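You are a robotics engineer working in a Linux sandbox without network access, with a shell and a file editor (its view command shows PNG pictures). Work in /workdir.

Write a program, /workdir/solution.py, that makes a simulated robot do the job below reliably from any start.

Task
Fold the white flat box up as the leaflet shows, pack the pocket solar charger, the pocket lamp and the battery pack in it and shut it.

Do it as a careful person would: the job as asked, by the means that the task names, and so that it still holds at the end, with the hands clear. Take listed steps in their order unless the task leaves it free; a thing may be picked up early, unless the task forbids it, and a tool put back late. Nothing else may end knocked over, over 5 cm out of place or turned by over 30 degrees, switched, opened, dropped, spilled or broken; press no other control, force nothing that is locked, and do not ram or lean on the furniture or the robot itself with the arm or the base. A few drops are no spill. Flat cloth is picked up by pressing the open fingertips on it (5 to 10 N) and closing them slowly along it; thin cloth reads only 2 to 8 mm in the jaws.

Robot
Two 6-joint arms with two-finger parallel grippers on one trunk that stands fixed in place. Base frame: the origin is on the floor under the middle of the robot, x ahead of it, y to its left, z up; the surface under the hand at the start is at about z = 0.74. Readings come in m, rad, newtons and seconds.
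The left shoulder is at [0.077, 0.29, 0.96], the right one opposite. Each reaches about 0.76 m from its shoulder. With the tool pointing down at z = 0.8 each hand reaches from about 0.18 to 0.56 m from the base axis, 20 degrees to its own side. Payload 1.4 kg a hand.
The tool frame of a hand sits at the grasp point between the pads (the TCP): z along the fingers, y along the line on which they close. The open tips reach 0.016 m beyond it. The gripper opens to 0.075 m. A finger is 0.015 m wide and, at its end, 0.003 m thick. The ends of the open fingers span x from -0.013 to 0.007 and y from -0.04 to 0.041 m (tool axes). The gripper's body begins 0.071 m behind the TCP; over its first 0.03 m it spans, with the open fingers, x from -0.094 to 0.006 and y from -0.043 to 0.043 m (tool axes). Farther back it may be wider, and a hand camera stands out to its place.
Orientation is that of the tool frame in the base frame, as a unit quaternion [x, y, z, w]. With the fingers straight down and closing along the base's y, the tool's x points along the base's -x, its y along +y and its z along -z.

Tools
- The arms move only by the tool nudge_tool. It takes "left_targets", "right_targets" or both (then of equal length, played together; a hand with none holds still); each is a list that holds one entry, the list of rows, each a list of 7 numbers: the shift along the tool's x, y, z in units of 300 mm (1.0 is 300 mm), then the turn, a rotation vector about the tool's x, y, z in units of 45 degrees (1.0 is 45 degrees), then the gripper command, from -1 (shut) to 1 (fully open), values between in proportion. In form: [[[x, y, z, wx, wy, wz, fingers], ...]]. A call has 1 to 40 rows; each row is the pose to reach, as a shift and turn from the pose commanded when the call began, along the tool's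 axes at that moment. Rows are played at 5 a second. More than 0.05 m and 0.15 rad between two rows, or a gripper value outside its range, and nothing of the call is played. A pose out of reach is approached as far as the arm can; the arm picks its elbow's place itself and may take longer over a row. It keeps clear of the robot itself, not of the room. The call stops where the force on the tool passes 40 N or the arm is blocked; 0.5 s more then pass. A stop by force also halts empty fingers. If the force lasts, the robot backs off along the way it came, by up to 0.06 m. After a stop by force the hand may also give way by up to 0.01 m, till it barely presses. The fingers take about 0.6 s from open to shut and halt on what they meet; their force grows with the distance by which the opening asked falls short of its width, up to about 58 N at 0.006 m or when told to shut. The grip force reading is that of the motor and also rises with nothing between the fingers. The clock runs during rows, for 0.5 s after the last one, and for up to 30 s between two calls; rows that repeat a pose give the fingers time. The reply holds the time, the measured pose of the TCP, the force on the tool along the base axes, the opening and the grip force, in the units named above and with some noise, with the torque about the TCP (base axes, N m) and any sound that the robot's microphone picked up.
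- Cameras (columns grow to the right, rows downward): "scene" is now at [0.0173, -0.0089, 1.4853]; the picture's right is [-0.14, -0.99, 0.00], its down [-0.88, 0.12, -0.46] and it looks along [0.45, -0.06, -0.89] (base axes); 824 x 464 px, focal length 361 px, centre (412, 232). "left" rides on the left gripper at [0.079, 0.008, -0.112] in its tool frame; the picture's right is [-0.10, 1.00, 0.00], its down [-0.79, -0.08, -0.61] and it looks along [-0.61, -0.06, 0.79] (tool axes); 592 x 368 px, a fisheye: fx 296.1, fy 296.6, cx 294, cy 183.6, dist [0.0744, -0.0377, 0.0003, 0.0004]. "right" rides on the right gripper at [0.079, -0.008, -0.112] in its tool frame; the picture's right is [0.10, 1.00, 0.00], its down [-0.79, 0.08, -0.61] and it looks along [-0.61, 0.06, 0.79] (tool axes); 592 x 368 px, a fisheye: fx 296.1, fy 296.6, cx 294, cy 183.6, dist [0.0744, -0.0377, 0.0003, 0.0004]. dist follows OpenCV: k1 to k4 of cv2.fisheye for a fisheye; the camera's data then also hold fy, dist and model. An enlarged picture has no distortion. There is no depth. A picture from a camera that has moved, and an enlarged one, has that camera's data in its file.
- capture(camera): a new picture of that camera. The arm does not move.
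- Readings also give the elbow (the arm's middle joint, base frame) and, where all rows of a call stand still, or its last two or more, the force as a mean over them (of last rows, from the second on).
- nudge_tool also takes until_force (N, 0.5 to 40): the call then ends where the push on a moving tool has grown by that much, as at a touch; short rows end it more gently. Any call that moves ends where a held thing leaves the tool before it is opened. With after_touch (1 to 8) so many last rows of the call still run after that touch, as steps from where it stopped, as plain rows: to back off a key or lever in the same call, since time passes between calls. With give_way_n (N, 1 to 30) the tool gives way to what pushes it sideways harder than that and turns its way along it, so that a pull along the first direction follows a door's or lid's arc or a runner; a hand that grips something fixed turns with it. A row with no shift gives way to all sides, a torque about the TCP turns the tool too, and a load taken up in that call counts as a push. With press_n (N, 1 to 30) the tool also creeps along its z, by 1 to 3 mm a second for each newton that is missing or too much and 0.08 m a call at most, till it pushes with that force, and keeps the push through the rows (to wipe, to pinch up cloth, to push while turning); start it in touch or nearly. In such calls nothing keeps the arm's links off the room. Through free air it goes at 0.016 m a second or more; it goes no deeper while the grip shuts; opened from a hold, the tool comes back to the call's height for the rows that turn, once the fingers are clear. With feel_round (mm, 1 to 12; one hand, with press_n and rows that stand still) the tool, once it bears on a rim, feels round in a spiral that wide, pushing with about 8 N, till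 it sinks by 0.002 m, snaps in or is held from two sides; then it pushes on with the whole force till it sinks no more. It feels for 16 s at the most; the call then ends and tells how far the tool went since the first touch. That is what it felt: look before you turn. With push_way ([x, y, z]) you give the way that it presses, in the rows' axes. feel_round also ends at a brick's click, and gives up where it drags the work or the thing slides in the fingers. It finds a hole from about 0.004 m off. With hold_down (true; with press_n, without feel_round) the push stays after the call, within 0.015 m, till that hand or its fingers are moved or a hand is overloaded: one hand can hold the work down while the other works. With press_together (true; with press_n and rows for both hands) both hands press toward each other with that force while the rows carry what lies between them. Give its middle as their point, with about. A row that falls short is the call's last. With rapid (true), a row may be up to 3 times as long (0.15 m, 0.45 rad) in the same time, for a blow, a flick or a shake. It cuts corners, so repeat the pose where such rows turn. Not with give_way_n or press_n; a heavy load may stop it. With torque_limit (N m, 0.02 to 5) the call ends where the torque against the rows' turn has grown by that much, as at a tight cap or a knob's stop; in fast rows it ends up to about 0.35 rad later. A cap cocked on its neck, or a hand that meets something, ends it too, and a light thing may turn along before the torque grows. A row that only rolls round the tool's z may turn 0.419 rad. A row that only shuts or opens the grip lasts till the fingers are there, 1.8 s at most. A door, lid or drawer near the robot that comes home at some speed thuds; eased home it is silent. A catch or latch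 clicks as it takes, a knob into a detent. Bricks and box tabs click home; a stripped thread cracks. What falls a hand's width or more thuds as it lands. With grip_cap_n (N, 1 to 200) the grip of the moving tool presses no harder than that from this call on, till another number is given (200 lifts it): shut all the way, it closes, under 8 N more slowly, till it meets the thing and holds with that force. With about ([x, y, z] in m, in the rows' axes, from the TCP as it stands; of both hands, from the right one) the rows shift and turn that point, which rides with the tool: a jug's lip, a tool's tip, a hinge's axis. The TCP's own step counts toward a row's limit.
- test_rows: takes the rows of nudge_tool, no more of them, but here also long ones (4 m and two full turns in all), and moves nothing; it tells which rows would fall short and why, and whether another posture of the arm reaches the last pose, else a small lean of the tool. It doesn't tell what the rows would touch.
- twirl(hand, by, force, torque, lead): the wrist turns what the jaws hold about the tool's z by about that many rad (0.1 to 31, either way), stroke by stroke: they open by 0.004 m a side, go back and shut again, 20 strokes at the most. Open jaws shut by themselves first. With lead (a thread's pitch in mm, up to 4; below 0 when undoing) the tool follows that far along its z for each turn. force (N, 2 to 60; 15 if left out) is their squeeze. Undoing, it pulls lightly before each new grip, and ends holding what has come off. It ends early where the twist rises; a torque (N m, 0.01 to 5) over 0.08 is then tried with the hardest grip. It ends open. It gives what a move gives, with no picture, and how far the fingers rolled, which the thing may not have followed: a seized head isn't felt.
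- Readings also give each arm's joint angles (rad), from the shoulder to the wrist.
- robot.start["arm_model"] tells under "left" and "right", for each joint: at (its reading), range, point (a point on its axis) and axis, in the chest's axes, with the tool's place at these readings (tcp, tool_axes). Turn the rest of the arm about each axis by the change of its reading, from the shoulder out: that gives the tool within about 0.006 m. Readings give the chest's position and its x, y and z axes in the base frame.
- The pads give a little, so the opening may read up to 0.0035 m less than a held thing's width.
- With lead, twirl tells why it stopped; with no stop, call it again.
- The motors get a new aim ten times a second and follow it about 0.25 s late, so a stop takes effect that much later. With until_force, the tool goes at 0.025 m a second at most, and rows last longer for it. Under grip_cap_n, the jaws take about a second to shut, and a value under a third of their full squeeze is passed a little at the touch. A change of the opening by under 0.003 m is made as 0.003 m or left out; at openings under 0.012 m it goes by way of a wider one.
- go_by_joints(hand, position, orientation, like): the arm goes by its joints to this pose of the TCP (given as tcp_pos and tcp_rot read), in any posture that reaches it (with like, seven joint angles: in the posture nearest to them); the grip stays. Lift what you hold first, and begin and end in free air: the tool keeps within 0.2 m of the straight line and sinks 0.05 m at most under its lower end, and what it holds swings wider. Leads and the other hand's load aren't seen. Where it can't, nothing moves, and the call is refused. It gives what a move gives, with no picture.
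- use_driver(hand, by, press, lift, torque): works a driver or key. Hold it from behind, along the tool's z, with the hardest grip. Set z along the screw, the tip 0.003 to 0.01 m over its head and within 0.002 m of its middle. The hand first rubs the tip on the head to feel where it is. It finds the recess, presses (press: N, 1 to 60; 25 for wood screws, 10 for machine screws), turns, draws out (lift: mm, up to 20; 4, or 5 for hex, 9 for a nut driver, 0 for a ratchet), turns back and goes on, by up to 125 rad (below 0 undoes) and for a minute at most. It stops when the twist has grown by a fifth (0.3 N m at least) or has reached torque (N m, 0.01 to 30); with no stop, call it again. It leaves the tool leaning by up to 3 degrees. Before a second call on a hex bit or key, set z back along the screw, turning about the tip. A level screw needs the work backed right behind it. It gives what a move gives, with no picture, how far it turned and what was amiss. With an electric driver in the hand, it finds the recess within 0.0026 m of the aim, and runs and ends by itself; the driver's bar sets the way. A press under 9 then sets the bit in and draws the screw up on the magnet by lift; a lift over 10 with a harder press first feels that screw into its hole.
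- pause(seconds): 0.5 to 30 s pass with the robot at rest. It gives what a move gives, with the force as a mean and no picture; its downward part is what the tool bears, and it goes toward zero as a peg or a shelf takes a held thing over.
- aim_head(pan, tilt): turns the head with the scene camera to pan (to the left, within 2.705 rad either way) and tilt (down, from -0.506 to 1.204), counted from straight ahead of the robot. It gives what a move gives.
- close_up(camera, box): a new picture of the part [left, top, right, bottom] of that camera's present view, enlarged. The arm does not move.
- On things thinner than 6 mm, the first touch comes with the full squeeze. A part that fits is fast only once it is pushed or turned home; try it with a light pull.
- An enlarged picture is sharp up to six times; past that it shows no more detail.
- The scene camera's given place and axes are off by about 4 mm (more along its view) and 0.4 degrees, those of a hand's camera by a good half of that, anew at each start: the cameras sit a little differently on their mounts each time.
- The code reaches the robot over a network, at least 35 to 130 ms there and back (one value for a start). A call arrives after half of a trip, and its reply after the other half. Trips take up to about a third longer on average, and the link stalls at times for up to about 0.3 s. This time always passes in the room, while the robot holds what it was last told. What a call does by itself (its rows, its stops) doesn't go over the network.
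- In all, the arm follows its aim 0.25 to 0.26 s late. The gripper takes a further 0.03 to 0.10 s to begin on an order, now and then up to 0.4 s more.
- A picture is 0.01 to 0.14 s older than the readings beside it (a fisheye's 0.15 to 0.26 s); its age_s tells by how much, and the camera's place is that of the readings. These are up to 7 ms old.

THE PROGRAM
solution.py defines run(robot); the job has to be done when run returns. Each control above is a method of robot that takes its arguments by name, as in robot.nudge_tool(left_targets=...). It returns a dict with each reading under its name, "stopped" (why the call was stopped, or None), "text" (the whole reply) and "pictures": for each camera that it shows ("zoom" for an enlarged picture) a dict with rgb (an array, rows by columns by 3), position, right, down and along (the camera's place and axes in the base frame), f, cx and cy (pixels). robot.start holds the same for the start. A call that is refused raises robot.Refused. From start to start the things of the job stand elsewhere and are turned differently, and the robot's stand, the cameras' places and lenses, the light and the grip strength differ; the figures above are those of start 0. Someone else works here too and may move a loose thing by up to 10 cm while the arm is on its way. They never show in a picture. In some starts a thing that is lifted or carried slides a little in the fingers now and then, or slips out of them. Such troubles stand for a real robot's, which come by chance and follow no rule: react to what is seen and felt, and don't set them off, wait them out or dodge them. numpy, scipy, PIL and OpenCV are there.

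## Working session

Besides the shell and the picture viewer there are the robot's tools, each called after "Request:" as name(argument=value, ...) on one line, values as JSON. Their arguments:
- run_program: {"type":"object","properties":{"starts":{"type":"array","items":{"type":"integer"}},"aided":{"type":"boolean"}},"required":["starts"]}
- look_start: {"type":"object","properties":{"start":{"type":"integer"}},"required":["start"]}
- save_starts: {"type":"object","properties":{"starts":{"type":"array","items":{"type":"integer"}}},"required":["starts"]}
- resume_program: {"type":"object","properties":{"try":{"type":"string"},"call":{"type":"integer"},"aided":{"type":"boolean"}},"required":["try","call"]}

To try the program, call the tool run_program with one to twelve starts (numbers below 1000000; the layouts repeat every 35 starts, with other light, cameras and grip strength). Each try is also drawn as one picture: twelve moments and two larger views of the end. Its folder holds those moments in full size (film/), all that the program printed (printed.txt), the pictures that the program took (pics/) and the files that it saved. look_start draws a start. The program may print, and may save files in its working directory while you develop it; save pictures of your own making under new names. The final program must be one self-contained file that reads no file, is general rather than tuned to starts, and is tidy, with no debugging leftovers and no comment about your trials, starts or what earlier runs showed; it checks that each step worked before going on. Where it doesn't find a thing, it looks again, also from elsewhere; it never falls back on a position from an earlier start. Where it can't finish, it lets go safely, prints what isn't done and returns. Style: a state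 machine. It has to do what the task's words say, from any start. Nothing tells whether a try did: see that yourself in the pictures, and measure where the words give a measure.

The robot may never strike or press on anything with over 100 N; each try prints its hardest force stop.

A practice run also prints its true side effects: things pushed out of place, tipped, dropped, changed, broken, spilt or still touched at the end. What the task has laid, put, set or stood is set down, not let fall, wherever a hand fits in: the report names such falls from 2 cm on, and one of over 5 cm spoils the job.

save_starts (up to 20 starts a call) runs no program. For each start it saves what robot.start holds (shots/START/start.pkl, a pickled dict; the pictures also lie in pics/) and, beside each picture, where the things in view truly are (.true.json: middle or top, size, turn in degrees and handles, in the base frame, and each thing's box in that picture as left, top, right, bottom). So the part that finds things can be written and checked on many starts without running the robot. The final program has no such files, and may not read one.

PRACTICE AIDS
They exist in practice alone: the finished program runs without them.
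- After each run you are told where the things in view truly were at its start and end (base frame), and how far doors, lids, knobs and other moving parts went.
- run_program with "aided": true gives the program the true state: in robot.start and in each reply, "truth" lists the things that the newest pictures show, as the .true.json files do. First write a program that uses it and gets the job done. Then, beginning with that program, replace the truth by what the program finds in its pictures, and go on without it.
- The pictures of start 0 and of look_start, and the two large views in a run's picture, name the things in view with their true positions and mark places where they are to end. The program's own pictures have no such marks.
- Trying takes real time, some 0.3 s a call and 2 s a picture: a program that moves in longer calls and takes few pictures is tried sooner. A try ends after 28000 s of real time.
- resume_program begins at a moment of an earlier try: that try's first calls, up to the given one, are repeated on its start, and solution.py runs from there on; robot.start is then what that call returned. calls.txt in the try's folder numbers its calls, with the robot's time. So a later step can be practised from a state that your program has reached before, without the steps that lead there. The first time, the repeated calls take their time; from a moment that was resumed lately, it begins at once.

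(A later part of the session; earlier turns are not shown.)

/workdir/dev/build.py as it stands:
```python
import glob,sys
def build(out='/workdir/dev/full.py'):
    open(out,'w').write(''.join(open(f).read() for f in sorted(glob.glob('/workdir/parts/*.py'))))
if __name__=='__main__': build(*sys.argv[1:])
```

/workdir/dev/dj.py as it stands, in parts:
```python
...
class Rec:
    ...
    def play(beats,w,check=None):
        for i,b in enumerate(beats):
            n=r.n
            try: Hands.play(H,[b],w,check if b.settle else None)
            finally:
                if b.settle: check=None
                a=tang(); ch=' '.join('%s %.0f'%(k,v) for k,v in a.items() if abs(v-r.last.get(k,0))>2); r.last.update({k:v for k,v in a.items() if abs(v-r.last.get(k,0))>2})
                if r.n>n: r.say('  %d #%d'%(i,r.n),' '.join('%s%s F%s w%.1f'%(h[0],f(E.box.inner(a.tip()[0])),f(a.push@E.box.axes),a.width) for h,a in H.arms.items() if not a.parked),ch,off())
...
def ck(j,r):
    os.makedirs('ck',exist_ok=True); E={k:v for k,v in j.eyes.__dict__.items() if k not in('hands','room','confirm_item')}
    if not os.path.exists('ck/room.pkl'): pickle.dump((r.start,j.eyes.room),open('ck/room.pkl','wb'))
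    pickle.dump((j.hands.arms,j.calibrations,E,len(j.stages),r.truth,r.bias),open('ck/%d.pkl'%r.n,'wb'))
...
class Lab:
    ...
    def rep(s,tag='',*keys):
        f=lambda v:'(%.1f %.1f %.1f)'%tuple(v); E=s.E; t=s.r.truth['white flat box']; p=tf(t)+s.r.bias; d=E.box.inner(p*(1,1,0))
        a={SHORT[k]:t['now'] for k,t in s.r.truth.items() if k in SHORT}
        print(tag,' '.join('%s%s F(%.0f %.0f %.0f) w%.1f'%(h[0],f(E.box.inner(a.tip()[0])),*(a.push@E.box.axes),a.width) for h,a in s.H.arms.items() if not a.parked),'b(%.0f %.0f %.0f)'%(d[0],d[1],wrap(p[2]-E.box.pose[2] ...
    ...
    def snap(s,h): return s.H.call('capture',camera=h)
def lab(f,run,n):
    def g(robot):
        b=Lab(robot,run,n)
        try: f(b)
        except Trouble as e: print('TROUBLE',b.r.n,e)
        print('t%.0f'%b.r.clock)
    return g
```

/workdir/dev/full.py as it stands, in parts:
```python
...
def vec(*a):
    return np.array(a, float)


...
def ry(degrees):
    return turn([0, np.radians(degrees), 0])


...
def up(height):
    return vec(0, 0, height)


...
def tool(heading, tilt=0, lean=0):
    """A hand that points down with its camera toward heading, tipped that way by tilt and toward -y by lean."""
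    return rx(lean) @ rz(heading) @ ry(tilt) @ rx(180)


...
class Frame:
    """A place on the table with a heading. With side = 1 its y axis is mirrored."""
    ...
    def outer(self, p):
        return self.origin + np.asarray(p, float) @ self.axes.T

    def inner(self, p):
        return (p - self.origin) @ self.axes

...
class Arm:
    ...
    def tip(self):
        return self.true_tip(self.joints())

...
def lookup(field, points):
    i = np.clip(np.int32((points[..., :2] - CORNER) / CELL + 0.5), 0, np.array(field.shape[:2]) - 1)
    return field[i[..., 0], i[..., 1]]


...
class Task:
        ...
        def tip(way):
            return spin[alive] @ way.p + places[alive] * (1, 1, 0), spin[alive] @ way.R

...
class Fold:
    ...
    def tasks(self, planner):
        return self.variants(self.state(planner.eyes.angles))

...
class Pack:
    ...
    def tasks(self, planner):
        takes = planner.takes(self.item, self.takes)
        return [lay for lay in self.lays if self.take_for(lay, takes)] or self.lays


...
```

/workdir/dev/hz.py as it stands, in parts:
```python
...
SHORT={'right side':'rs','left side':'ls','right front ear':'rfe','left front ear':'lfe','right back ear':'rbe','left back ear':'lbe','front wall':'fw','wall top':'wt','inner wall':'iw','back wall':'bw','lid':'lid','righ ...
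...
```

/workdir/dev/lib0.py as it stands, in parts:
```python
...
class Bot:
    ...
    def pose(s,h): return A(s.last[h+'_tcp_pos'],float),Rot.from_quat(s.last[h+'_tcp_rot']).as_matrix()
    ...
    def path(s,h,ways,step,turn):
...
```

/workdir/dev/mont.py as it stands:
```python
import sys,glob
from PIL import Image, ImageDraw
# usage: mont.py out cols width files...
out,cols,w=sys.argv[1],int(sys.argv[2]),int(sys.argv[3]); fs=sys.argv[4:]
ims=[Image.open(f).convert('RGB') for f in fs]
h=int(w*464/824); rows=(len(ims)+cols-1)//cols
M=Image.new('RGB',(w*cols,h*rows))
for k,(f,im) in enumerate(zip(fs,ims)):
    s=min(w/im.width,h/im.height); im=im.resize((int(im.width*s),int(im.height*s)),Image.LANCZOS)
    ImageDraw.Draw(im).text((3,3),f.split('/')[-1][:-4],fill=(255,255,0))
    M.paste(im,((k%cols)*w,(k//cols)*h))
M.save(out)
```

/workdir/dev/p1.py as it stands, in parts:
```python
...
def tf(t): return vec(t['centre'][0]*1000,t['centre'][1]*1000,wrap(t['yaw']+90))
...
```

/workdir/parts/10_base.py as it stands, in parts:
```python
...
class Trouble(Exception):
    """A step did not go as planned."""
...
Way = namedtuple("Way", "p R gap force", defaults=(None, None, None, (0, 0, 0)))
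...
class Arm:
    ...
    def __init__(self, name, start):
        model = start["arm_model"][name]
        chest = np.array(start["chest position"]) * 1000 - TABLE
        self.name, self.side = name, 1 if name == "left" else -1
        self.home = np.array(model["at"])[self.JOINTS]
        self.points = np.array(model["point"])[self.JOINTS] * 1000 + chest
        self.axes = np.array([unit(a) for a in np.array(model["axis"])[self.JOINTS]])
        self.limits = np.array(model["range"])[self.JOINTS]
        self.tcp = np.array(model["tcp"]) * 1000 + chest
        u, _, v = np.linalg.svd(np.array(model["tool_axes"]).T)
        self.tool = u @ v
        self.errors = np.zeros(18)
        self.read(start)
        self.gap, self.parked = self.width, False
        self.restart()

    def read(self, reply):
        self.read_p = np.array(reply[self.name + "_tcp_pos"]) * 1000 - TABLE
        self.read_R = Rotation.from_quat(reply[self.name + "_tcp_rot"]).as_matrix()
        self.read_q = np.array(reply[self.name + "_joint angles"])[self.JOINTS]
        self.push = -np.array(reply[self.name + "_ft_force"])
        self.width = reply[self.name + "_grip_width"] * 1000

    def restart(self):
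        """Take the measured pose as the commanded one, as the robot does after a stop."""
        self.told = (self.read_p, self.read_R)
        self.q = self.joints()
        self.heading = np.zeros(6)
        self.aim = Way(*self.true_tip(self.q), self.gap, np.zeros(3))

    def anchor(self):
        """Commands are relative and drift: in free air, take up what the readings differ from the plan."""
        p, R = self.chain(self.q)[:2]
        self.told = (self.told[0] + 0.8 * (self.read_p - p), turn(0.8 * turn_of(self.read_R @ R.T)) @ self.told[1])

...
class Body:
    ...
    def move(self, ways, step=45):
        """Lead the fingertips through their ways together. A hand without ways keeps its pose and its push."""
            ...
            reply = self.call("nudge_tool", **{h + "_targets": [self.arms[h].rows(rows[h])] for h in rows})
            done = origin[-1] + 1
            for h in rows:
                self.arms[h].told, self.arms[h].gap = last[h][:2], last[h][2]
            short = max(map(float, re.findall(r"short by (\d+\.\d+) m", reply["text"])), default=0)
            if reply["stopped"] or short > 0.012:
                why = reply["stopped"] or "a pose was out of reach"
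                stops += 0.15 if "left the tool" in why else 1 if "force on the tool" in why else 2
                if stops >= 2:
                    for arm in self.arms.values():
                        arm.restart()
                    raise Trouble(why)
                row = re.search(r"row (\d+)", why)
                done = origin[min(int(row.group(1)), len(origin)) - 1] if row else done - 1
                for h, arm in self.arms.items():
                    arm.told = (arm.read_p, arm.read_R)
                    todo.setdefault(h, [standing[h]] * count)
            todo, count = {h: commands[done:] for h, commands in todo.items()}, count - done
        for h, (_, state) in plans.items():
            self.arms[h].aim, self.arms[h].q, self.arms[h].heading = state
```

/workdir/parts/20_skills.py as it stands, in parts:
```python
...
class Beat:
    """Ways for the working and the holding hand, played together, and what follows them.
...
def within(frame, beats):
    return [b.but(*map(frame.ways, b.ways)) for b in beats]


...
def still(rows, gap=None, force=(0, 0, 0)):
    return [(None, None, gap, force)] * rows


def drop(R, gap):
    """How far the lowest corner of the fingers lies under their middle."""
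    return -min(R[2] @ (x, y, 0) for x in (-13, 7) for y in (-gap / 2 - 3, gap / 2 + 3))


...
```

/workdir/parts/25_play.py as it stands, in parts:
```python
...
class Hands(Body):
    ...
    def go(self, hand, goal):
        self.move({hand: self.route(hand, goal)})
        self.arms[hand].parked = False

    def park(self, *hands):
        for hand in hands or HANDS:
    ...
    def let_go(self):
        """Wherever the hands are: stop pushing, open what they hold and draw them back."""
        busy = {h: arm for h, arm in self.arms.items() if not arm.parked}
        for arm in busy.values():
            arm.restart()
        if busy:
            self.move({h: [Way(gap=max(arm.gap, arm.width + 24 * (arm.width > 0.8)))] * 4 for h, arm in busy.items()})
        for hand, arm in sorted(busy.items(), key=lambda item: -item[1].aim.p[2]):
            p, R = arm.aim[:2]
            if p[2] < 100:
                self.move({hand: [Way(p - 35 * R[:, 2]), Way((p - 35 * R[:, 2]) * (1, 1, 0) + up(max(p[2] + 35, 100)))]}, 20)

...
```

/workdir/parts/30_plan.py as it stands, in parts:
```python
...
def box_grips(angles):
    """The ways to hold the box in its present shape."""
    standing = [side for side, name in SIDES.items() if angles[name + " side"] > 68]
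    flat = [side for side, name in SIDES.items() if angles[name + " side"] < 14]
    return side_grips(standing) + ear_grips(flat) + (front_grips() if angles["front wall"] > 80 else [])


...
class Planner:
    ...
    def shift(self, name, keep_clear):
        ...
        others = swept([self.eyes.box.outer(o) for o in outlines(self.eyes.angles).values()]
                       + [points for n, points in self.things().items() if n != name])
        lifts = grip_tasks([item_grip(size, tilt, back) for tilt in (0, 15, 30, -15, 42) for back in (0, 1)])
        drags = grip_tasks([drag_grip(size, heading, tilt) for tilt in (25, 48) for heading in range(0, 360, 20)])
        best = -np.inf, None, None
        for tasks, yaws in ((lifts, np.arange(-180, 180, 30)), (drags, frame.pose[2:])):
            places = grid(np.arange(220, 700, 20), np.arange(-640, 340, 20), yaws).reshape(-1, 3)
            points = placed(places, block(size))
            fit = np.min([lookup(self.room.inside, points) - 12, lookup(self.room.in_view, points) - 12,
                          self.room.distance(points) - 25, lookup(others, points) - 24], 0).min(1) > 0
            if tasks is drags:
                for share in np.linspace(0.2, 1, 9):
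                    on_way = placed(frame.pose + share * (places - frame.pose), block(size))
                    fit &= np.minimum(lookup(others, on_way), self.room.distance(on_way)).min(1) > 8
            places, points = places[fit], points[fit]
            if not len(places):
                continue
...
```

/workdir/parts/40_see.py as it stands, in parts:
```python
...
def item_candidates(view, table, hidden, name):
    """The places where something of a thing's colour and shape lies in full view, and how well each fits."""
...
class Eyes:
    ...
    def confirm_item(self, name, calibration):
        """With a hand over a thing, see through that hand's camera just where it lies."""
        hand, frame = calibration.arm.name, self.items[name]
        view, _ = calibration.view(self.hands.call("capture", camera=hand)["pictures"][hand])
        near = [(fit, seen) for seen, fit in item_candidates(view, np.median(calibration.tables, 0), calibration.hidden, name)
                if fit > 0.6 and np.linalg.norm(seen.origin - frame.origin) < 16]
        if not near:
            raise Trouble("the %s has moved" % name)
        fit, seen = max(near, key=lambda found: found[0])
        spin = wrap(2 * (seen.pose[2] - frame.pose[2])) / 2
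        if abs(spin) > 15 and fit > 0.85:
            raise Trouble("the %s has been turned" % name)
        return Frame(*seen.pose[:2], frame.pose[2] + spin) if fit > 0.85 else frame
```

```bash
cd /workdir; ls runs/113_start106/pics | grep -v json | tr '\n' ' '; sed -n '100,114p;145,152p;200,212p' runs/113_start106/calls.txt; ls runs/113_start106/ck
```

```text
000_left.png 000_right.png 000_scene.png 005_scene.png 006_zoom.png 007_scene.png 008_zoom.png 009_scene.png 011_scene.png 015_left.png 018_left.png 022_left.png 026_left.png 030_left.png 033_left.png 037_left.png 041_left.png 044_left.png 047_zoom.png 048_zoom.png 052_right.png 055_right.png 059_right.png 063_right.png 067_right.png 071_right.png 075_right.png 079_right.png 082_right.png 085_zoom.png 086_zoom.png 092_zoom.png 101_zoom.png 102_zoom.png 108_right.png 120_zoom.png 121_zoom.png 127_left.png 131_zoom.png 132_zoom.png 138_left.png 150_zoom.png 151_zoom.png 156_zoom.png 164_zoom.png 165_zoom.png 171_zoom.png 181_zoom.png 182_zoom.png 188_zoom.png 195_zoom.png 197_zoom.png 202_zoom.png 226_zoom.png 227_zoom.png 232_zoom.png 240_zoom.png 241_zoom.png 247_zoom.png 271_zoom.png 272_zoom.png 277_zoom.png 282_zoom.png 283_zoom.png 289_zoom.png 313_zoom.png 314_zoom.png 319_zoom.png 325_zoom.png 326_zoom.png 331_zoom.png 355_zoom.png 356_zoom.png 362_zoom.png 409_zoom.png 410_zoom.png 415_zoom.png 431_zoom.png 432_zoom.png 100 176.1 s nudge_tool
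101 177.3 s nudge_tool
102 178.2 s nudge_tool
103 179.1 s nudge_tool
104 179.2 s capture
105 180.8 s nudge_tool
106 182.7 s nudge_tool
107 187.3 s nudge_tool
108 187.4 s close_up
109 187.6 s close_up
110 193.5 s nudge_tool
111 194.6 s nudge_tool
112 195.4 s nudge_tool
113 196.2 s nudge_tool
114 196.3 s capture
145 254.0 s nudge_tool
146 255.7 s nudge_tool
147 257.3 s nudge_tool
148 259.2 s nudge_tool
149 262.9 s nudge_tool
150 264.6 s nudge_tool
151 266.6 s nudge_tool
152 266.7 s close_up
200 361.1 s nudge_tool
201 362.9 s nudge_tool
202 364.5 s nudge_tool
203 366.3 s nudge_tool
204 370.5 s nudge_tool
205 370.6 s close_up
206 370.9 s close_up
207 375.4 s nudge_tool
208 376.9 s nudge_tool
209 378.6 s nudge_tool
210 379.4 s nudge_tool
211 380.3 s nudge_tool
212 380.4 s close_up
109.pkl
125.pkl
138.pkl
153.pkl
166.pkl
193.pkl
206.pkl
234.pkl
245.pkl
273.pkl
284.pkl
312.pkl
363.pkl
384.pkl
70.pkl
83.pkl
99.pkl
room.pkl
```

```bash
cd /workdir; python3 dev/mont.py pics/a.png 2 592 runs/113_start106/pics/127_left.png runs/113_start106/pics/138_left.png runs/113_start106/pics/108_right.png runs/113_start106/pics/121_zoom.png; ls runs/113_start106; cat runs/113_start106/pics/127_left.json
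```

```text
calls.txt
ck
film
film.png
log.pkl
pics
printed.txt
solution.py
trace.txt
{"position": [0.5722, 0.2542, 0.8209], "right": [0.9251, 0.3783, 0.0318], "down": [0.0385, -0.1769, 0.9835], "along": [0.3777, -0.9086, -0.1782], "f": 296.1, "cx": 294.0, "cy": 183.6, "fy": 296.6, "dist": [0.0744, -0.0377, 0.0003, 0.0004], "model": "fisheye", "age_s": 0.209}
```

View /workdir/pics/a.png

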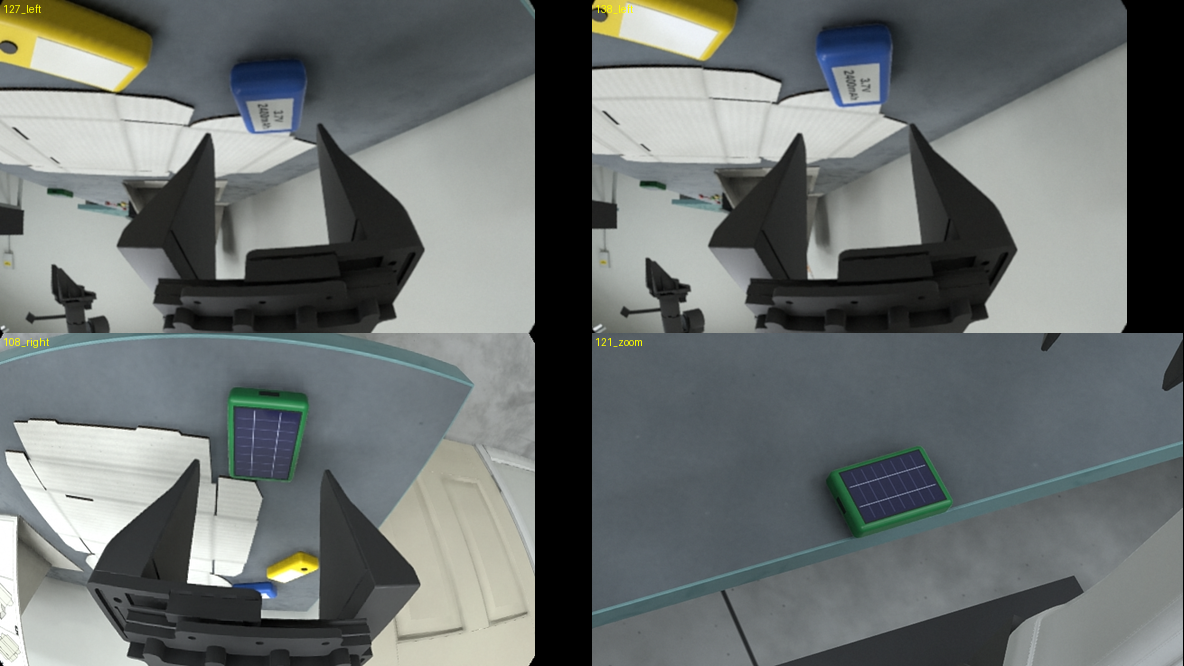

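```bash
cd /workdir; python3 - <<'E'
def sub(f,a,b):
    s=open('parts/'+f).read(); assert s.count(a)==1,(f,a,s.count(a)); open('parts/'+f,'w').write(s.replace(a,b))
sub('10_base.py','''        self.gap, self.parked = self.width, False
        self.restart()
''','''        self.gap, self.parked = self.width, False
        self.told = (self.read_p, self.read_R)
        self.restart()
''')
sub('10_base.py','''        """Take the measured pose as the commanded one, as the robot does after a stop."""
        self.told = (self.read_p, self.read_R)
''','''        """Aim at where the hand is, without any push."""
''')
sub('10_base.py','''                if stops >= 2:
                    for arm in self.arms.values():
                        arm.restart()
                    raise Trouble(why)
                row = re.search(r"row (\\d+)", why)
                done = origin[min(int(row.group(1)), len(origin)) - 1] if row else done - 1
                for h, arm in self.arms.items():
                    arm.told = (arm.read_p, arm.read_R)
                    todo.setdefault(h, [standing[h]] * count)
''','''                for h, arm in self.arms.items():
                    arm.told = (arm.read_p, arm.read_R)
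                    todo.setdefault(h, [standing[h]] * count)
                if stops >= 2:
                    for arm in self.arms.values():
                        arm.restart()
                    raise Trouble(why)
                row = re.search(r"row (\\d+)", why)
                done = origin[min(int(row.group(1)), len(origin)) - 1] if row else done - 1
''')
sub('25_play.py','''        self.arms[hand].parked = False

''','''        self.arms[hand].anchor()
        self.arms[hand].parked = False

''')
sub('25_play.py','''            self.move({h: [Way(gap=max(arm.gap, arm.width + 24 * (arm.width > 0.8)))] * 4 for h, arm in busy.items()})
''','''            self.move({h: [Way()] * 2 + [Way(gap=max(arm.gap, arm.width + 24 * (arm.width > 0.8)))] * 4
                       for h, arm in busy.items()})
''')
sub('40_see.py','''        near = [(fit, seen) for seen, fit in item_candidates(view, np.median(calibration.tables, 0), calibration.hidden, name)
''','''        near = [(fit, seen) for seen, fit in item_candidates(view, np.median(calibration.tables, 0), 0, name)
''')
sub('30_plan.py','lookup(self.room.inside, points) - 12,','lookup(self.room.inside, points) - 26,')
E
python3 dev/build.py
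cat > solution.py <<'E'
import sys; sys.path.insert(0,'/workdir/dev')
from dj import *
def f(b):
    st=b.j.stages
    step=[s for g in st for s in g if 'front wall' in s.name][0]; task=step.tasks(b.j.planner)[4]
    for i,beat in enumerate(within(b.E.box,task.beats[:13])):
        b.H.play([beat],task.worker)
        if i>=9: b.rep(' %d #%d'%(i,b.r.n),'fw','wt','iw','rs','ls'); ck(b.j,b.r)
    b.snap('left')
run=lab(f,'113_start106',312)
E
python3 -c "import solution"
```

```text
(no output)
```

Request:
resume_program(try="113_start106", call=312, aided=true)

```text
start 106: the program ran to its end; ended at 658 s after 21 calls; force stops 1, the hardest at 40 N; side effects: pk box is still touched; pk box inner is still touched; picture: runs/119_start106/film.png
truly, at the start (base frame, m): white flat box middle [0.478, -0.026, 0.741], turned -96.0 degrees; pocket solar charger middle [0.323, 0.115, 0.748], turned -90.0 degrees; white flat box inside top [0.48, -0.026, 0.743], turned -96.0 degrees; pocket lamp middle [0.53, 0.168, 0.749], turned -122.0 degrees; battery pack middle [0.634, 0.125, 0.749], turned -158.0 degrees; white flat box right front ear middle [0.384, -0.135, 0.741], turned to -0.0 degrees (shut 90.0, open 0.0); white flat box inner wall middle [0.349, -0.011, 0.741], turned to -0.0 degrees (shut 90.0, open 0.0); white flat box wall top middle [0.374, -0.014, 0.741], turned to -0.0 degrees (shut 90.0, open 0.0); white flat box front wall middle [0.4, -0.017, 0.741], turned to -0.0 degrees (shut 90.0, open 0.0); white flat box right side middle [0.465, -0.144, 0.741], turned to 0.0 degrees (shut 90.0, open 0.0); white flat box left front ear middle [0.41, 0.102, 0.741], turned to -0.0 degrees (shut 90.0, open 0.0); white flat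 box right back ear middle [0.543, -0.153, 0.741], turned to 0.0 degrees (shut 90.0, open 0.0); white flat box back wall middle [0.557, -0.035, 0.741], turned to -0.0 degrees (shut 90.0, open 0.0); white flat box left side middle [0.492, 0.093, 0.741], turned to 0.0 degrees (shut 90.0, open 0.0); white flat box right lid wing middle [0.621, -0.151, 0.741], turned to 0.0 degrees (shut 90.0, open 0.0); white flat box left back ear middle [0.57, 0.084, 0.741], turned to 0.0 degrees (shut 90.0, open 0.0)
truly, at the end (base frame, m): white flat box middle [0.442, 0.019, 0.741], turned -145.0 degrees; pocket solar charger middle [0.28, -0.418, 0.748], turned -179.0 degrees; white flat box inside top [0.443, 0.018, 0.743], turned -145.0 degrees; pocket lamp middle [0.53, 0.168, 0.749], turned -122.0 degrees; battery pack middle [0.63, 0.202, 0.749], turned -89.0 degrees; white flat box inner wall middle [0.423, 0.047, 0.774], turned to 31.5 degrees (shut 90.0, open 0.0); white flat box front wall middle [0.409, 0.067, 0.764], turned to 87.3 degrees (shut 90.0, open 0.0); white flat box wall top middle [0.411, 0.064, 0.786], turned to 94.6 degrees (shut 90.0, open 0.0); white flat box back wall middle [0.488, -0.046, 0.741], turned to 0.1 degrees (shut 90.0, open 0.0); white flat box right back ear middle [0.415, -0.066, 0.764], turned to 88.4 degrees (shut 90.0, open 0.0); white flat box right front ear middle [0.356, 0.024, 0.764], turned to 89.4 degrees (shut 90.0, open 0.0); white flat box right side middle [0.363, -0.036, 0.764], turned to 89.8 degrees (shut 90.0, open 0.0); white flat box left back ear middle [0.532, 0.016, 0.764], turned to 87.6 degrees (shut 90.0, open 0.0); white flat box left side middle [0.521, 0.075, 0.764], turned to 89.9 degrees (shut 90.0, open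 0.0); white flat box lid middle [0.53, -0.106, 0.742], turned to 0.3 degrees (shut 90.0, open 0.0); white flat box right lid wing middle [0.443, -0.17, 0.742], turned to 0.5 degrees (shut 90.0, open 0.0)
truly, parts that move: white flat box right front ear turns from 90 (shut) to 0 (open) degrees: -0 at the start, -19.1 to 152 on the way, 89.4 at the end; white flat box inner wall turns from 90 (shut) to 0 (open) degrees: -0 at the start, -0 to 31.6 on the way, 31.5 at the end; white flat box wall top turns from 90 (shut) to 0 (open) degrees: -0 at the start, -0 to 94.6 on the way, 94.6 at the end; white flat box front wall turns from 90 (shut) to 0 (open) degrees: -0 at the start, -0 to 88.9 on the way, 87.3 at the end; white flat box right side turns from 90 (shut) to 0 (open) degrees: 0 at the start, 0 to 143 on the way, 89.8 at the end; white flat box left front ear turns from 90 (shut) to 0 (open) degrees: -0 at the start, -22.1 to 152.1 on the way, 89.4 at the end; white flat box right back ear turns from 90 (shut) to 0 (open) degrees: 0 at the start, -19.1 to 152.7 on the way, 88.4 at the end; white flat box back wall turns from 90 (shut) to 0 (open) degrees: -0 at the start, -0.8 to 0.6 on the way, 0.1 at the end
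 9 #329 l(-65.3 2.0 76.2) F(2 0 -1) w44.1 r(16.9 -16.2 -2.0) F(-5 -1 -21) w0.0 b(8 -3 -1) fw89 wt6 iw6 rs84 ls84
 10 #330 l(-46.6 -0.2 38.1) F(-1 -1 -4) w44.4 r(16.8 -16.2 -2.0) F(-4 -0 -20) w0.0 b(8 -3 -1) fw85 wt81 iw12 rs87 ls87
 11 #331 l(-31.2 0.4 5.9) F(1 0 -3) w44.4 r(16.8 -16.2 -2.0) F(-4 -0 -21) w0.0 b(8 -3 -1) fw87 wt94 iw32 rs90 ls90
 12 #332 l(-33.0 1.9 5.0) F(-1 1 -1) w44.4 r(16.7 -16.2 -2.0) F(-5 -1 -22) w0.0 b(8 -3 -1) fw87 wt95 iw32 rs90 ls90
t658
```

```bash
cd /workdir; cat > dev/lk.py <<'E'
from dj import *
class L:
    def __init__(s,b):
        s.b=b; s.F=Frame(*b.E.box.outer(vec(5,0,0))[:2],b.E.box.pose[2]); s.low=7+drop(s.hand(0),0)
    def hand(s,lean,tilt=-5): return ry(-lean)@tool(-90,tilt)
    def do(s,work,hold=(),tag='',step=45):
        b=s.b; c=b.H.clicks; b.H.play(within(s.F,[Beat(work,hold,step)]),'left'); a={SHORT[k]:t['now'] for k,t in b.r.truth.items() if k in SHORT}
        A=b.H.arms['left']; q=s.F.inner(A.tip()[0]); F=A.push@s.F.axes; p=tf(b.r.truth['white flat box'])+b.r.bias; d=s.F.inner(p*(1,1,0))
        print(tag,'u%.0f z%.0f F(%.0f %.0f) w%.1f b%.0f fw%.0f wt%.1f iw%.1f'%(q[0]-d[0],q[2],F[0],F[2],A.width,d[0],a['fw'],a['wt'],a['iw']),'CLICK'*(b.H.clicks-c))
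E
cat > solution.py <<'E'
import sys; sys.path.insert(0,'/workdir/dev')
from lk import *
def f(b):
    l=L(b); low=l.low
    for g in (34,26,21,17.5,14,10.8): l.do(still(3,g,up(-3)),tag='g%s'%g)
    l.do([((-53,0,low+7),None,15)]*4,tag='open')
    l.do(still(4,9.5,up(0)),tag='9.5')
    l.do([((-53,0,low-4),None,9.5,up(-12))]*3,tag='down')
    l.do([((-53,0,low+14),None,16)]*4,tag='open')
    l.do([((-53,0,low+14),None,9.3)]+[((-53,0,low+14-k*4),None,9.3,up(-3*k)) for k in (1,2,3,4,4)],tag='both')
    l.do([((-53,0,low+14),None,16)]*4,tag='open')
    l.do([((-53,0,low+14),None,8)]+[((-53,0,low+14-k*4),None,8,up(-3*k)) for k in (1,2,3,4,4)],tag='both8')
run=lab(f,'119_start106',332)
E
python3 -c "import solution"
```

```text
(no output)
```

Request:
resume_program(try="119_start106", call=332, aided=true)

```text
start 106: the program ran to its end; ended at 693 s after 17 calls; force stops 0; side effects: pk box is still touched; pk box front is still touched; pk box inner is still touched; picture: runs/120_start106/film.png
truly, at the start (base frame, m): white flat box middle [0.478, -0.026, 0.741], turned -96.0 degrees; pocket solar charger middle [0.323, 0.115, 0.748], turned -90.0 degrees; white flat box inside top [0.48, -0.026, 0.743], turned -96.0 degrees; pocket lamp middle [0.53, 0.168, 0.749], turned -122.0 degrees; battery pack middle [0.634, 0.125, 0.749], turned -158.0 degrees; white flat box right front ear middle [0.384, -0.135, 0.741], turned to -0.0 degrees (shut 90.0, open 0.0); white flat box inner wall middle [0.349, -0.011, 0.741], turned to -0.0 degrees (shut 90.0, open 0.0); white flat box wall top middle [0.374, -0.014, 0.741], turned to -0.0 degrees (shut 90.0, open 0.0); white flat box front wall middle [0.4, -0.017, 0.741], turned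 to -0.0 degrees (shut 90.0, open 0.0); white flat box right side middle [0.465, -0.144, 0.741], turned to 0.0 degrees (shut 90.0, open 0.0); white flat box left front ear middle [0.41, 0.102, 0.741], turned to -0.0 degrees (shut 90.0, open 0.0); white flat box right back ear middle [0.543, -0.153, 0.741], turned to 0.0 degrees (shut 90.0, open 0.0); white flat box back wall middle [0.557, -0.035, 0.741], turned to -0.0 degrees (shut 90.0, open 0.0); white flat box left side middle [0.492, 0.093, 0.741], turned to 0.0 degrees (shut 90.0, open 0.0); white flat box right lid wing middle [0.621, -0.151, 0.741], turned to 0.0 degrees (shut 90.0, open 0.0); white flat box left back ear middle [0.57, 0.084, 0.741], turned to 0.0 degrees (shut 90.0, open 0.0)
truly, at the end (base frame, m): white flat box middle [0.439, 0.02, 0.741], turned -145.0 degrees; pocket solar charger middle [0.28, -0.418, 0.748], turned -179.0 degrees; white flat box inside top [0.44, 0.019, 0.743], turned -145.0 degrees; pocket lamp middle [0.53, 0.168, 0.749], turned -122.0 degrees; battery pack middle [0.63, 0.202, 0.749], turned -89.0 degrees; white flat box inner wall middle [0.411, 0.061, 0.765], turned to 99.8 degrees (shut 90.0, open 0.0); white flat box front wall middle [0.407, 0.066, 0.764], turned to 89.7 degrees (shut 90.0, open 0.0); white flat box wall top middle [0.409, 0.064, 0.787], turned to 80.7 degrees (shut 90.0, open 0.0); white flat box left front ear middle [0.465, 0.103, 0.765], turned to 89.6 degrees (shut 90.0, open 0.0); white flat box back wall middle [0.485, -0.045, 0.741], turned to 0.1 degrees (shut 90.0, open 0.0); white flat box right back ear middle [0.412, -0.065, 0.764], turned to 88.2 degrees (shut 90.0, open 0.0); white flat box right front ear middle [0.353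, 0.024, 0.765], turned to 89.6 degrees (shut 90.0, open 0.0); white flat box left back ear middle [0.529, 0.017, 0.764], turned to 87.4 degrees (shut 90.0, open 0.0); white flat box right side middle [0.36, -0.036, 0.764], turned to 88.7 degrees (shut 90.0, open 0.0); white flat box left side middle [0.519, 0.076, 0.764], turned to 88.7 degrees (shut 90.0, open 0.0); white flat box lid middle [0.528, -0.105, 0.742], turned to -0.0 degrees (shut 90.0, open 0.0)
truly, parts that move: white flat box right front ear turns from 90 (shut) to 0 (open) degrees: -0 at the start, -0 to 91.1 on the way, 89.6 at the end; white flat box inner wall turns from 90 (shut) to 0 (open) degrees: -0 at the start, -0 to 108.8 on the way, 99.8 at the end; white flat box wall top turns from 90 (shut) to 0 (open) degrees: -0 at the start, -0 to 94.6 on the way, 80.7 at the end; white flat box front wall turns from 90 (shut) to 0 (open) degrees: -0 at the start, -0 to 89.9 on the way, 89.7 at the end; white flat box right side turns from 90 (shut) to 0 (open) degrees: 0 at the start, 0 to 90.3 on the way, 88.7 at the end; white flat box left front ear turns from 90 (shut) to 0 (open) degrees: -0 at the start, -0 to 91.1 on the way, 89.6 at the end; white flat box right back ear turns from 90 (shut) to 0 (open) degrees: 0 at the start, 0 to 88.5 on the way, 88.2 at the end; white flat box back wall turns from 90 (shut) to 0 (open) degrees: -0 at the start, -0.2 to 0.6 on the way, 0.1 at the end
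g34 u-45 z2 F(-5 -1) w33.3 b1 fw85 wt60.8 iw83.8 
g26 u-49 z1 F(-2 -1) w25.8 b1 fw88 wt75.5 iw82.4 
g21 u-52 z1 F(-0 0) w19.4 b1 fw89 wt76.3 iw90.4 
g17.5 u-52 z1 F(1 -1) w17.7 b1 fw89 wt77.0 iw91.6 
g14 u-53 z1 F(-1 -1) w14.2 b1 fw89 wt71.0 iw102.5 
g10.8 u-55 z1 F(0 -1) w11.3 b1 fw90 wt69.9 iw107.2 
open u-57 z12 F(-1 -0) w15.4 b1 fw90 wt69.9 iw107.1 
9.5 u-55 z12 F(-1 -0) w9.9 b1 fw90 wt69.5 iw108.7 
down u-56 z7 F(1 -11) w10.1 b1 fw90 wt69.5 iw108.8 
open u-54 z20 F(-1 1) w16.5 b1 fw90 wt69.6 iw108.5 
both u-56 z12 F(-0 -14) w9.3 b1 fw90 wt80.6 iw99.9 CLICKCLICK
open u-56 z15 F(1 1) w16.2 b0 fw89 wt80.4 iw98.5 
both8 u-55 z12 F(1 -16) w8.7 b0 fw90 wt80.7 iw99.8 
t693
```

```bash
cd /workdir; cat >> dev/lk.py <<'E'
def ladder(b,lean,gaps,hi=14,yaw=0,tilt=-5,press=False):
    l=L(b); low=7+drop(l.hand(0,tilt),0); R=rz(yaw)@l.hand(lean,tilt)
    l.do([(None,R,34,up(-3))]+[w for g in (34,26,20,15) for w in still(2,g,up(-3))],tag='close')
    for g in gaps:
        l.do([((-53,0,low+hi),None,16)]*3+[(None,None,g)]+[((-53,0,low+hi-k*4),None,g,up(-3.5*k)) for k in (1,2,3,4,4)],tag='g%s'%g)
        if b.H.clicks>=2: break
    l.do([((-53,0,low+8),None,24)]*3+[((-53,0,65),)],tag='off')
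    if press:
        l.do(still(4,0)+[((-50,0,52),)]); l.do([((-50,0,48),None,0,up(-20))]*3,step=4,tag='press'); l.do([((-50,0,70),)])
E
cat > solution.py <<'E'
import sys; sys.path.insert(0,'/workdir/dev')
from lk import *
run=lab(lambda b:ladder(b,2,(9.4,8.8,8.2,9.4,7.5,9.0,0,9.8,9.2,8.6),press=True),'119_start106',332)
E
python3 -c "import solution"
```

```text
(no output)
```

Request:
resume_program(try="119_start106", call=332, aided=true)

```text
start 106: the program ran to its end; ended at 680 s after 9 calls; force stops 1, the hardest at 40 N; side effects: pk box is still touched; picture: runs/121_start106/film.png
truly, at the start (base frame, m): white flat box middle [0.478, -0.026, 0.741], turned -96.0 degrees; pocket solar charger middle [0.323, 0.115, 0.748], turned -90.0 degrees; white flat box inside top [0.48, -0.026, 0.743], turned -96.0 degrees; pocket lamp middle [0.53, 0.168, 0.749], turned -122.0 degrees; battery pack middle [0.634, 0.125, 0.749], turned -158.0 degrees; white flat box right front ear middle [0.384, -0.135, 0.741], turned to -0.0 degrees (shut 90.0, open 0.0); white flat box inner wall middle [0.349, -0.011, 0.741], turned to -0.0 degrees (shut 90.0, open 0.0); white flat box wall top middle [0.374, -0.014, 0.741], turned to -0.0 degrees (shut 90.0, open 0.0); white flat box front wall middle [0.4, -0.017, 0.741], turned to -0.0 degrees (shut 90.0, open 0.0); white flat box right side middle [0.465, -0.144, 0.741], turned to 0.0 degrees (shut 90.0, open 0.0); white flat box left front ear middle [0.41, 0.102, 0.741], turned to -0.0 degrees (shut 90.0, open 0.0); white flat box right back ear middle [0.543, -0.153, 0.741], turned to 0.0 degrees (shut 90.0, open 0.0); white flat box back wall middle [0.557, -0.035, 0.741],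 turned to -0.0 degrees (shut 90.0, open 0.0); white flat box left side middle [0.492, 0.093, 0.741], turned to 0.0 degrees (shut 90.0, open 0.0); white flat box right lid wing middle [0.621, -0.151, 0.741], turned to 0.0 degrees (shut 90.0, open 0.0); white flat box left back ear middle [0.57, 0.084, 0.741], turned to 0.0 degrees (shut 90.0, open 0.0)
truly, at the end (base frame, m): white flat box middle [0.443, 0.019, 0.741], turned -145.0 degrees; pocket solar charger middle [0.28, -0.418, 0.748], turned -179.0 degrees; white flat box inside top [0.444, 0.017, 0.743], turned -145.0 degrees; pocket lamp middle [0.53, 0.168, 0.749], turned -122.0 degrees; battery pack middle [0.63, 0.202, 0.749], turned -89.0 degrees; white flat box wall top middle [0.412, 0.062, 0.787], turned to 81.7 degrees (shut 90.0, open 0.0); white flat box inner wall middle [0.414, 0.059, 0.765], turned to 97.3 degrees (shut 90.0, open 0.0); white flat box front wall middle [0.41, 0.065, 0.764], turned to 89.4 degrees (shut 90.0, open 0.0); white flat box back wall middle [0.489, -0.046, 0.741], turned to 0.1 degrees (shut 90.0, open 0.0); white flat box right back ear middle [0.416, -0.067, 0.764], turned to 88.2 degrees (shut 90.0, open 0.0); white flat box right side middle [0.364, -0.038, 0.764], turned to 88.7 degrees (shut 90.0, open 0.0); white flat box right front ear middle [0.356, 0.022, 0.765], turned to 89.6 degrees (shut 90.0, open 0.0); white flat box left back ear middle [0.533, 0.016, 0.764], turned to 87.4 degrees (shut 90.0, open 0.0); white flat box left side middle [0.522, 0.075, 0.764], turned to 88.7 degrees (shut 90.0, open 0.0); white flat box lid middle [0.532, -0.106, 0.742], turned to 0.1 degrees (shut 90.0, open 0.0); white flat box right lid wing middle [0.445, -0.171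, 0.742], turned to 0.5 degrees (shut 90.0, open 0.0)
truly, parts that move: white flat box right front ear turns from 90 (shut) to 0 (open) degrees: -0 at the start, -0 to 89.6 on the way, 89.6 at the end; white flat box inner wall turns from 90 (shut) to 0 (open) degrees: -0 at the start, -0 to 104.4 on the way, 97.3 at the end; white flat box wall top turns from 90 (shut) to 0 (open) degrees: -0 at the start, -0 to 94.6 on the way, 81.7 at the end; white flat box front wall turns from 90 (shut) to 0 (open) degrees: -0 at the start, -0 to 89.6 on the way, 89.4 at the end; white flat box right side turns from 90 (shut) to 0 (open) degrees: 0 at the start, 0 to 89.8 on the way, 88.7 at the end; white flat box left front ear turns from 90 (shut) to 0 (open) degrees: -0 at the start, -0 to -0 on the way, -0 at the end; white flat box right back ear turns from 90 (shut) to 0 (open) degrees: 0 at the start, 0 to 88.4 on the way, 88.2 at the end; white flat box back wall turns from 90 (shut) to 0 (open) degrees: -0 at the start, -0 to 0.1 on the way, 0.1 at the end
close u-58 z1 F(-0 0) w15.1 b4 fw90 wt75.5 iw103.3 
g9.4 u-56 z-3 F(-1 -11) w8.7 b3 fw90 wt81.9 iw98.7 CLICKCLICK
off u-58 z63 F(1 1) w23.8 b3 fw89 wt81.5 iw97.5 
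 u-52 z53 F(-0 -0) w0.0 b3 fw89 wt81.5 iw97.5 
press u-56 z42 F(0 -20) w0.0 b3 fw89 wt81.7 iw97.3 
 u-56 z68 F(-1 -0) w0.0 b3 fw89 wt81.7 iw97.3 
t680
```

```bash
cd /workdir; sed -i "s/l.do(still(4,0)+\[((-50,0,52),)\]); l.do(\[((-50,0,48),None,0,up(-20))\]\*3,step=4,tag='press'); l.do(\[((-50,0,70),)\])/l.do(still(4,0)+[((-42,0,52),)]); l.do([((-42,0,48),None,0,up(-20))]*3,step=4,tag='press'); l.do([((-42,0,70),)])/" dev/lk.py; sed -i 's/ladder(b,2,/ladder(b,-2.5,/' solution.py; python3 -c "import solution"
```

```text
(no output)
```

Request:
resume_program(try="119_start106", call=332, aided=true)

```text
start 106: the program ran to its end; ended at 683 s after 10 calls; force stops 0; side effects: pk box is still touched; picture: runs/122_start106/film.png
truly, at the start (base frame, m): white flat box middle [0.478, -0.026, 0.741], turned -96.0 degrees; pocket solar charger middle [0.323, 0.115, 0.748], turned -90.0 degrees; white flat box inside top [0.48, -0.026, 0.743], turned -96.0 degrees; pocket lamp middle [0.53, 0.168, 0.749], turned -122.0 degrees; battery pack middle [0.634, 0.125, 0.749], turned -158.0 degrees; white flat box right front ear middle [0.384, -0.135, 0.741], turned to -0.0 degrees (shut 90.0, open 0.0); white flat box inner wall middle [0.349, -0.011, 0.741], turned to -0.0 degrees (shut 90.0, open 0.0); white flat box wall top middle [0.374, -0.014, 0.741], turned to -0.0 degrees (shut 90.0, open 0.0); white flat box front wall middle [0.4, -0.017, 0.741], turned to -0.0 degrees (shut 90.0, open 0.0); white flat box right side middle [0.465, -0.144, 0.741], turned to 0.0 degrees (shut 90.0, open 0.0); white flat box left front ear middle [0.41, 0.102, 0.741], turned to -0.0 degrees (shut 90.0, open 0.0); white flat box right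 back ear middle [0.543, -0.153, 0.741], turned to 0.0 degrees (shut 90.0, open 0.0); white flat box back wall middle [0.557, -0.035, 0.741], turned to -0.0 degrees (shut 90.0, open 0.0); white flat box left side middle [0.492, 0.093, 0.741], turned to 0.0 degrees (shut 90.0, open 0.0); white flat box right lid wing middle [0.621, -0.151, 0.741], turned to 0.0 degrees (shut 90.0, open 0.0); white flat box left back ear middle [0.57, 0.084, 0.741], turned to 0.0 degrees (shut 90.0, open 0.0)
truly, at the end (base frame, m): white flat box middle [0.441, 0.02, 0.741], turned -145.0 degrees; pocket solar charger middle [0.28, -0.418, 0.748], turned -179.0 degrees; white flat box inside top [0.442, 0.019, 0.743], turned -145.0 degrees; pocket lamp middle [0.53, 0.168, 0.749], turned -122.0 degrees; battery pack middle [0.63, 0.202, 0.749], turned -89.0 degrees; white flat box wall top middle [0.41, 0.064, 0.787], turned to 78.7 degrees (shut 90.0, open 0.0); white flat box inner wall middle [0.413, 0.061, 0.766], turned to 100.2 degrees (shut 90.0, open 0.0); white flat box back wall middle [0.487, -0.044, 0.741], turned to 0.1 degrees (shut 90.0, open 0.0); white flat box front wall middle [0.409, 0.067, 0.764], turned to 89.5 degrees (shut 90.0, open 0.0); white flat box right back ear middle [0.414, -0.065, 0.764], turned to 88.4 degrees (shut 90.0, open 0.0); white flat box right side middle [0.362, -0.036, 0.764], turned to 88.7 degrees (shut 90.0, open 0.0); white flat box left back ear middle [0.531, 0.017, 0.764], turned to 87.5 degrees (shut 90.0, open 0.0); white flat box right front ear middle [0.355, 0.024, 0.765], turned to 89.6 degrees (shut 90.0, open 0.0); white flat box left side middle [0.521, 0.076, 0.764], turned to 88.7 degrees (shut 90.0, open 0.0); white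 flat box lid middle [0.53, -0.105, 0.742], turned to 0.0 degrees (shut 90.0, open 0.0); white flat box right lid wing middle [0.443, -0.169, 0.742], turned to 0.5 degrees (shut 90.0, open 0.0)
truly, parts that move: white flat box right front ear turns from 90 (shut) to 0 (open) degrees: -0 at the start, -0 to 90.4 on the way, 89.6 at the end; white flat box inner wall turns from 90 (shut) to 0 (open) degrees: -0 at the start, -0 to 107.8 on the way, 100.2 at the end; white flat box wall top turns from 90 (shut) to 0 (open) degrees: -0 at the start, -0 to 94.6 on the way, 78.7 at the end; white flat box front wall turns from 90 (shut) to 0 (open) degrees: -0 at the start, -0 to 90.5 on the way, 89.5 at the end; white flat box right side turns from 90 (shut) to 0 (open) degrees: 0 at the start, 0 to 89.8 on the way, 88.7 at the end; white flat box left front ear turns from 90 (shut) to 0 (open) degrees: -0 at the start, -0 to -0 on the way, -0 at the end; white flat box right back ear turns from 90 (shut) to 0 (open) degrees: 0 at the start, 0 to 88.4 on the way, 88.4 at the end; white flat box back wall turns from 90 (shut) to 0 (open) degrees: -0 at the start, -0 to 0.2 on the way, 0.1 at the end
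close u-55 z1 F(-2 0) w14.8 b2 fw90 wt70.1 iw105.6 
g9.4 u-55 z11 F(-0 -15) w11.0 b2 fw90 wt69.3 iw107.8 
g8.8 u-56 z4 F(0 -12) w9.6 b2 fw90 wt78.0 iw102.4 
g8.2 u-56 z10 F(1 -17) w9.3 b2 fw90 wt79.4 iw101.0 CLICKCLICK
off u-58 z62 F(-2 1) w24.4 b2 fw90 wt78.6 iw100.3 
 u-46 z51 F(1 1) w0.0 b2 fw90 wt78.6 iw100.3 
press u-45 z6 F(-3 -6) w0.0 b2 fw90 wt78.7 iw100.2 
 u-43 z68 F(1 2) w0.0 b1 fw90 wt78.7 iw100.2 
t682
```

```bash
cd /workdir; sed -i "s/(-42,0,/(-47,0,/g" dev/lk.py; sed -i 's/ladder(b,-2.5,/ladder(b,-1,/; s/press=True/press=True,yaw=3/' solution.py; python3 -c "import solution"
```

```text
(no output)
```

Request:
resume_program(try="119_start106", call=332, aided=true)

```text
start 106: the program ran to its end; ended at 687 s after 12 calls; force stops 0; side effects: pk box is still touched; picture: runs/123_start106/film.png
truly, at the start (base frame, m): white flat box middle [0.478, -0.026, 0.741], turned -96.0 degrees; pocket solar charger middle [0.323, 0.115, 0.748], turned -90.0 degrees; white flat box inside top [0.48, -0.026, 0.743], turned -96.0 degrees; pocket lamp middle [0.53, 0.168, 0.749], turned -122.0 degrees; battery pack middle [0.634, 0.125, 0.749], turned -158.0 degrees; white flat box right front ear middle [0.384, -0.135, 0.741], turned to -0.0 degrees (shut 90.0, open 0.0); white flat box inner wall middle [0.349, -0.011, 0.741], turned to -0.0 degrees (shut 90.0, open 0.0); white flat box wall top middle [0.374, -0.014, 0.741], turned to -0.0 degrees (shut 90.0, open 0.0); white flat box front wall middle [0.4, -0.017, 0.741], turned to -0.0 degrees (shut 90.0, open 0.0); white flat box right side middle [0.465, -0.144, 0.741], turned to 0.0 degrees (shut 90.0, open 0.0); white flat box left front ear middle [0.41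, 0.102, 0.741], turned to -0.0 degrees (shut 90.0, open 0.0); white flat box right back ear middle [0.543, -0.153, 0.741], turned to 0.0 degrees (shut 90.0, open 0.0); white flat box back wall middle [0.557, -0.035, 0.741], turned to -0.0 degrees (shut 90.0, open 0.0); white flat box left side middle [0.492, 0.093, 0.741], turned to 0.0 degrees (shut 90.0, open 0.0); white flat box right lid wing middle [0.621, -0.151, 0.741], turned to 0.0 degrees (shut 90.0, open 0.0); white flat box left back ear middle [0.57, 0.084, 0.741], turned to 0.0 degrees (shut 90.0, open 0.0)
truly, at the end (base frame, m): white flat box middle [0.441, 0.021, 0.741], turned -144.0 degrees; pocket solar charger middle [0.28, -0.418, 0.748], turned -179.0 degrees; white flat box inside top [0.442, 0.02, 0.743], turned -144.0 degrees; pocket lamp middle [0.53, 0.168, 0.749], turned -122.0 degrees; battery pack middle [0.63, 0.202, 0.749], turned -89.0 degrees; white flat box wall top middle [0.41, 0.064, 0.787], turned to 88.5 degrees (shut 90.0, open 0.0); white flat box inner wall middle [0.412, 0.061, 0.765], turned to 90.6 degrees (shut 90.0, open 0.0); white flat box front wall middle [0.408, 0.067, 0.764], turned to 89.3 degrees (shut 90.0, open 0.0); white flat box back wall middle [0.488, -0.043, 0.741], turned to 0.1 degrees (shut 90.0, open 0.0); white flat box right back ear middle [0.416, -0.065, 0.764], turned to 88.3 degrees (shut 90.0, open 0.0); white flat box right side middle [0.363, -0.036, 0.764], turned to 89.0 degrees (shut 90.0, open 0.0); white flat box left back ear middle [0.531, 0.02, 0.764], turned to 87.5 degrees (shut 90.0, open 0.0); white flat box right front ear middle [0.355, 0.024, 0.764], turned to 89.6 degrees (shut 90.0, open 0.0); white flat box left side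 middle [0.519, 0.079, 0.764], turned to 89.0 degrees (shut 90.0, open 0.0); white flat box lid middle [0.532, -0.102, 0.742], turned to -0.1 degrees (shut 90.0, open 0.0); white flat box right lid wing middle [0.447, -0.169, 0.742], turned to 0.5 degrees (shut 90.0, open 0.0)
truly, parts that move: white flat box right front ear turns from 90 (shut) to 0 (open) degrees: -0 at the start, -0 to 89.8 on the way, 89.6 at the end; white flat box inner wall turns from 90 (shut) to 0 (open) degrees: -0 at the start, -0 to 111.1 on the way, 90.6 at the end; white flat box wall top turns from 90 (shut) to 0 (open) degrees: -0 at the start, -0 to 94.6 on the way, 88.5 at the end; white flat box front wall turns from 90 (shut) to 0 (open) degrees: -0 at the start, -0 to 90.4 on the way, 89.3 at the end; white flat box right side turns from 90 (shut) to 0 (open) degrees: 0 at the start, 0 to 89.8 on the way, 89 at the end; white flat box left front ear turns from 90 (shut) to 0 (open) degrees: -0 at the start, -0 to -0 on the way, -0 at the end; white flat box right back ear turns from 90 (shut) to 0 (open) degrees: 0 at the start, 0 to 88.4 on the way, 88.3 at the end; white flat box back wall turns from 90 (shut) to 0 (open) degrees: -0 at the start, -0 to 0.2 on the way, 0.1 at the end
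close u-55 z1 F(-0 -1) w15.7 b1 fw90 wt70.1 iw105.4 
g9.4 u-56 z16 F(1 -19) w8.4 b1 fw90 wt69.0 iw111.1 
g8.8 u-56 z12 F(-1 -17) w9.3 b1 fw90 wt75.4 iw105.0 
g8.2 u-56 z9 F(-1 -17) w9.0 b0 fw90 wt81.1 iw99.4 CLICKCLICK
off u-55 z62 F(-1 1) w24.1 b0 fw89 wt80.4 iw98.6 
 u-48 z49 F(1 0) w0.0 b0 fw89 wt80.4 iw98.6 
press u-50 z39 F(-2 -19) w0.0 b0 fw90 wt88.5 iw91.0 
 u-48 z63 F(-1 0) w0.0 b0 fw89 wt88.5 iw90.6 
t687
```

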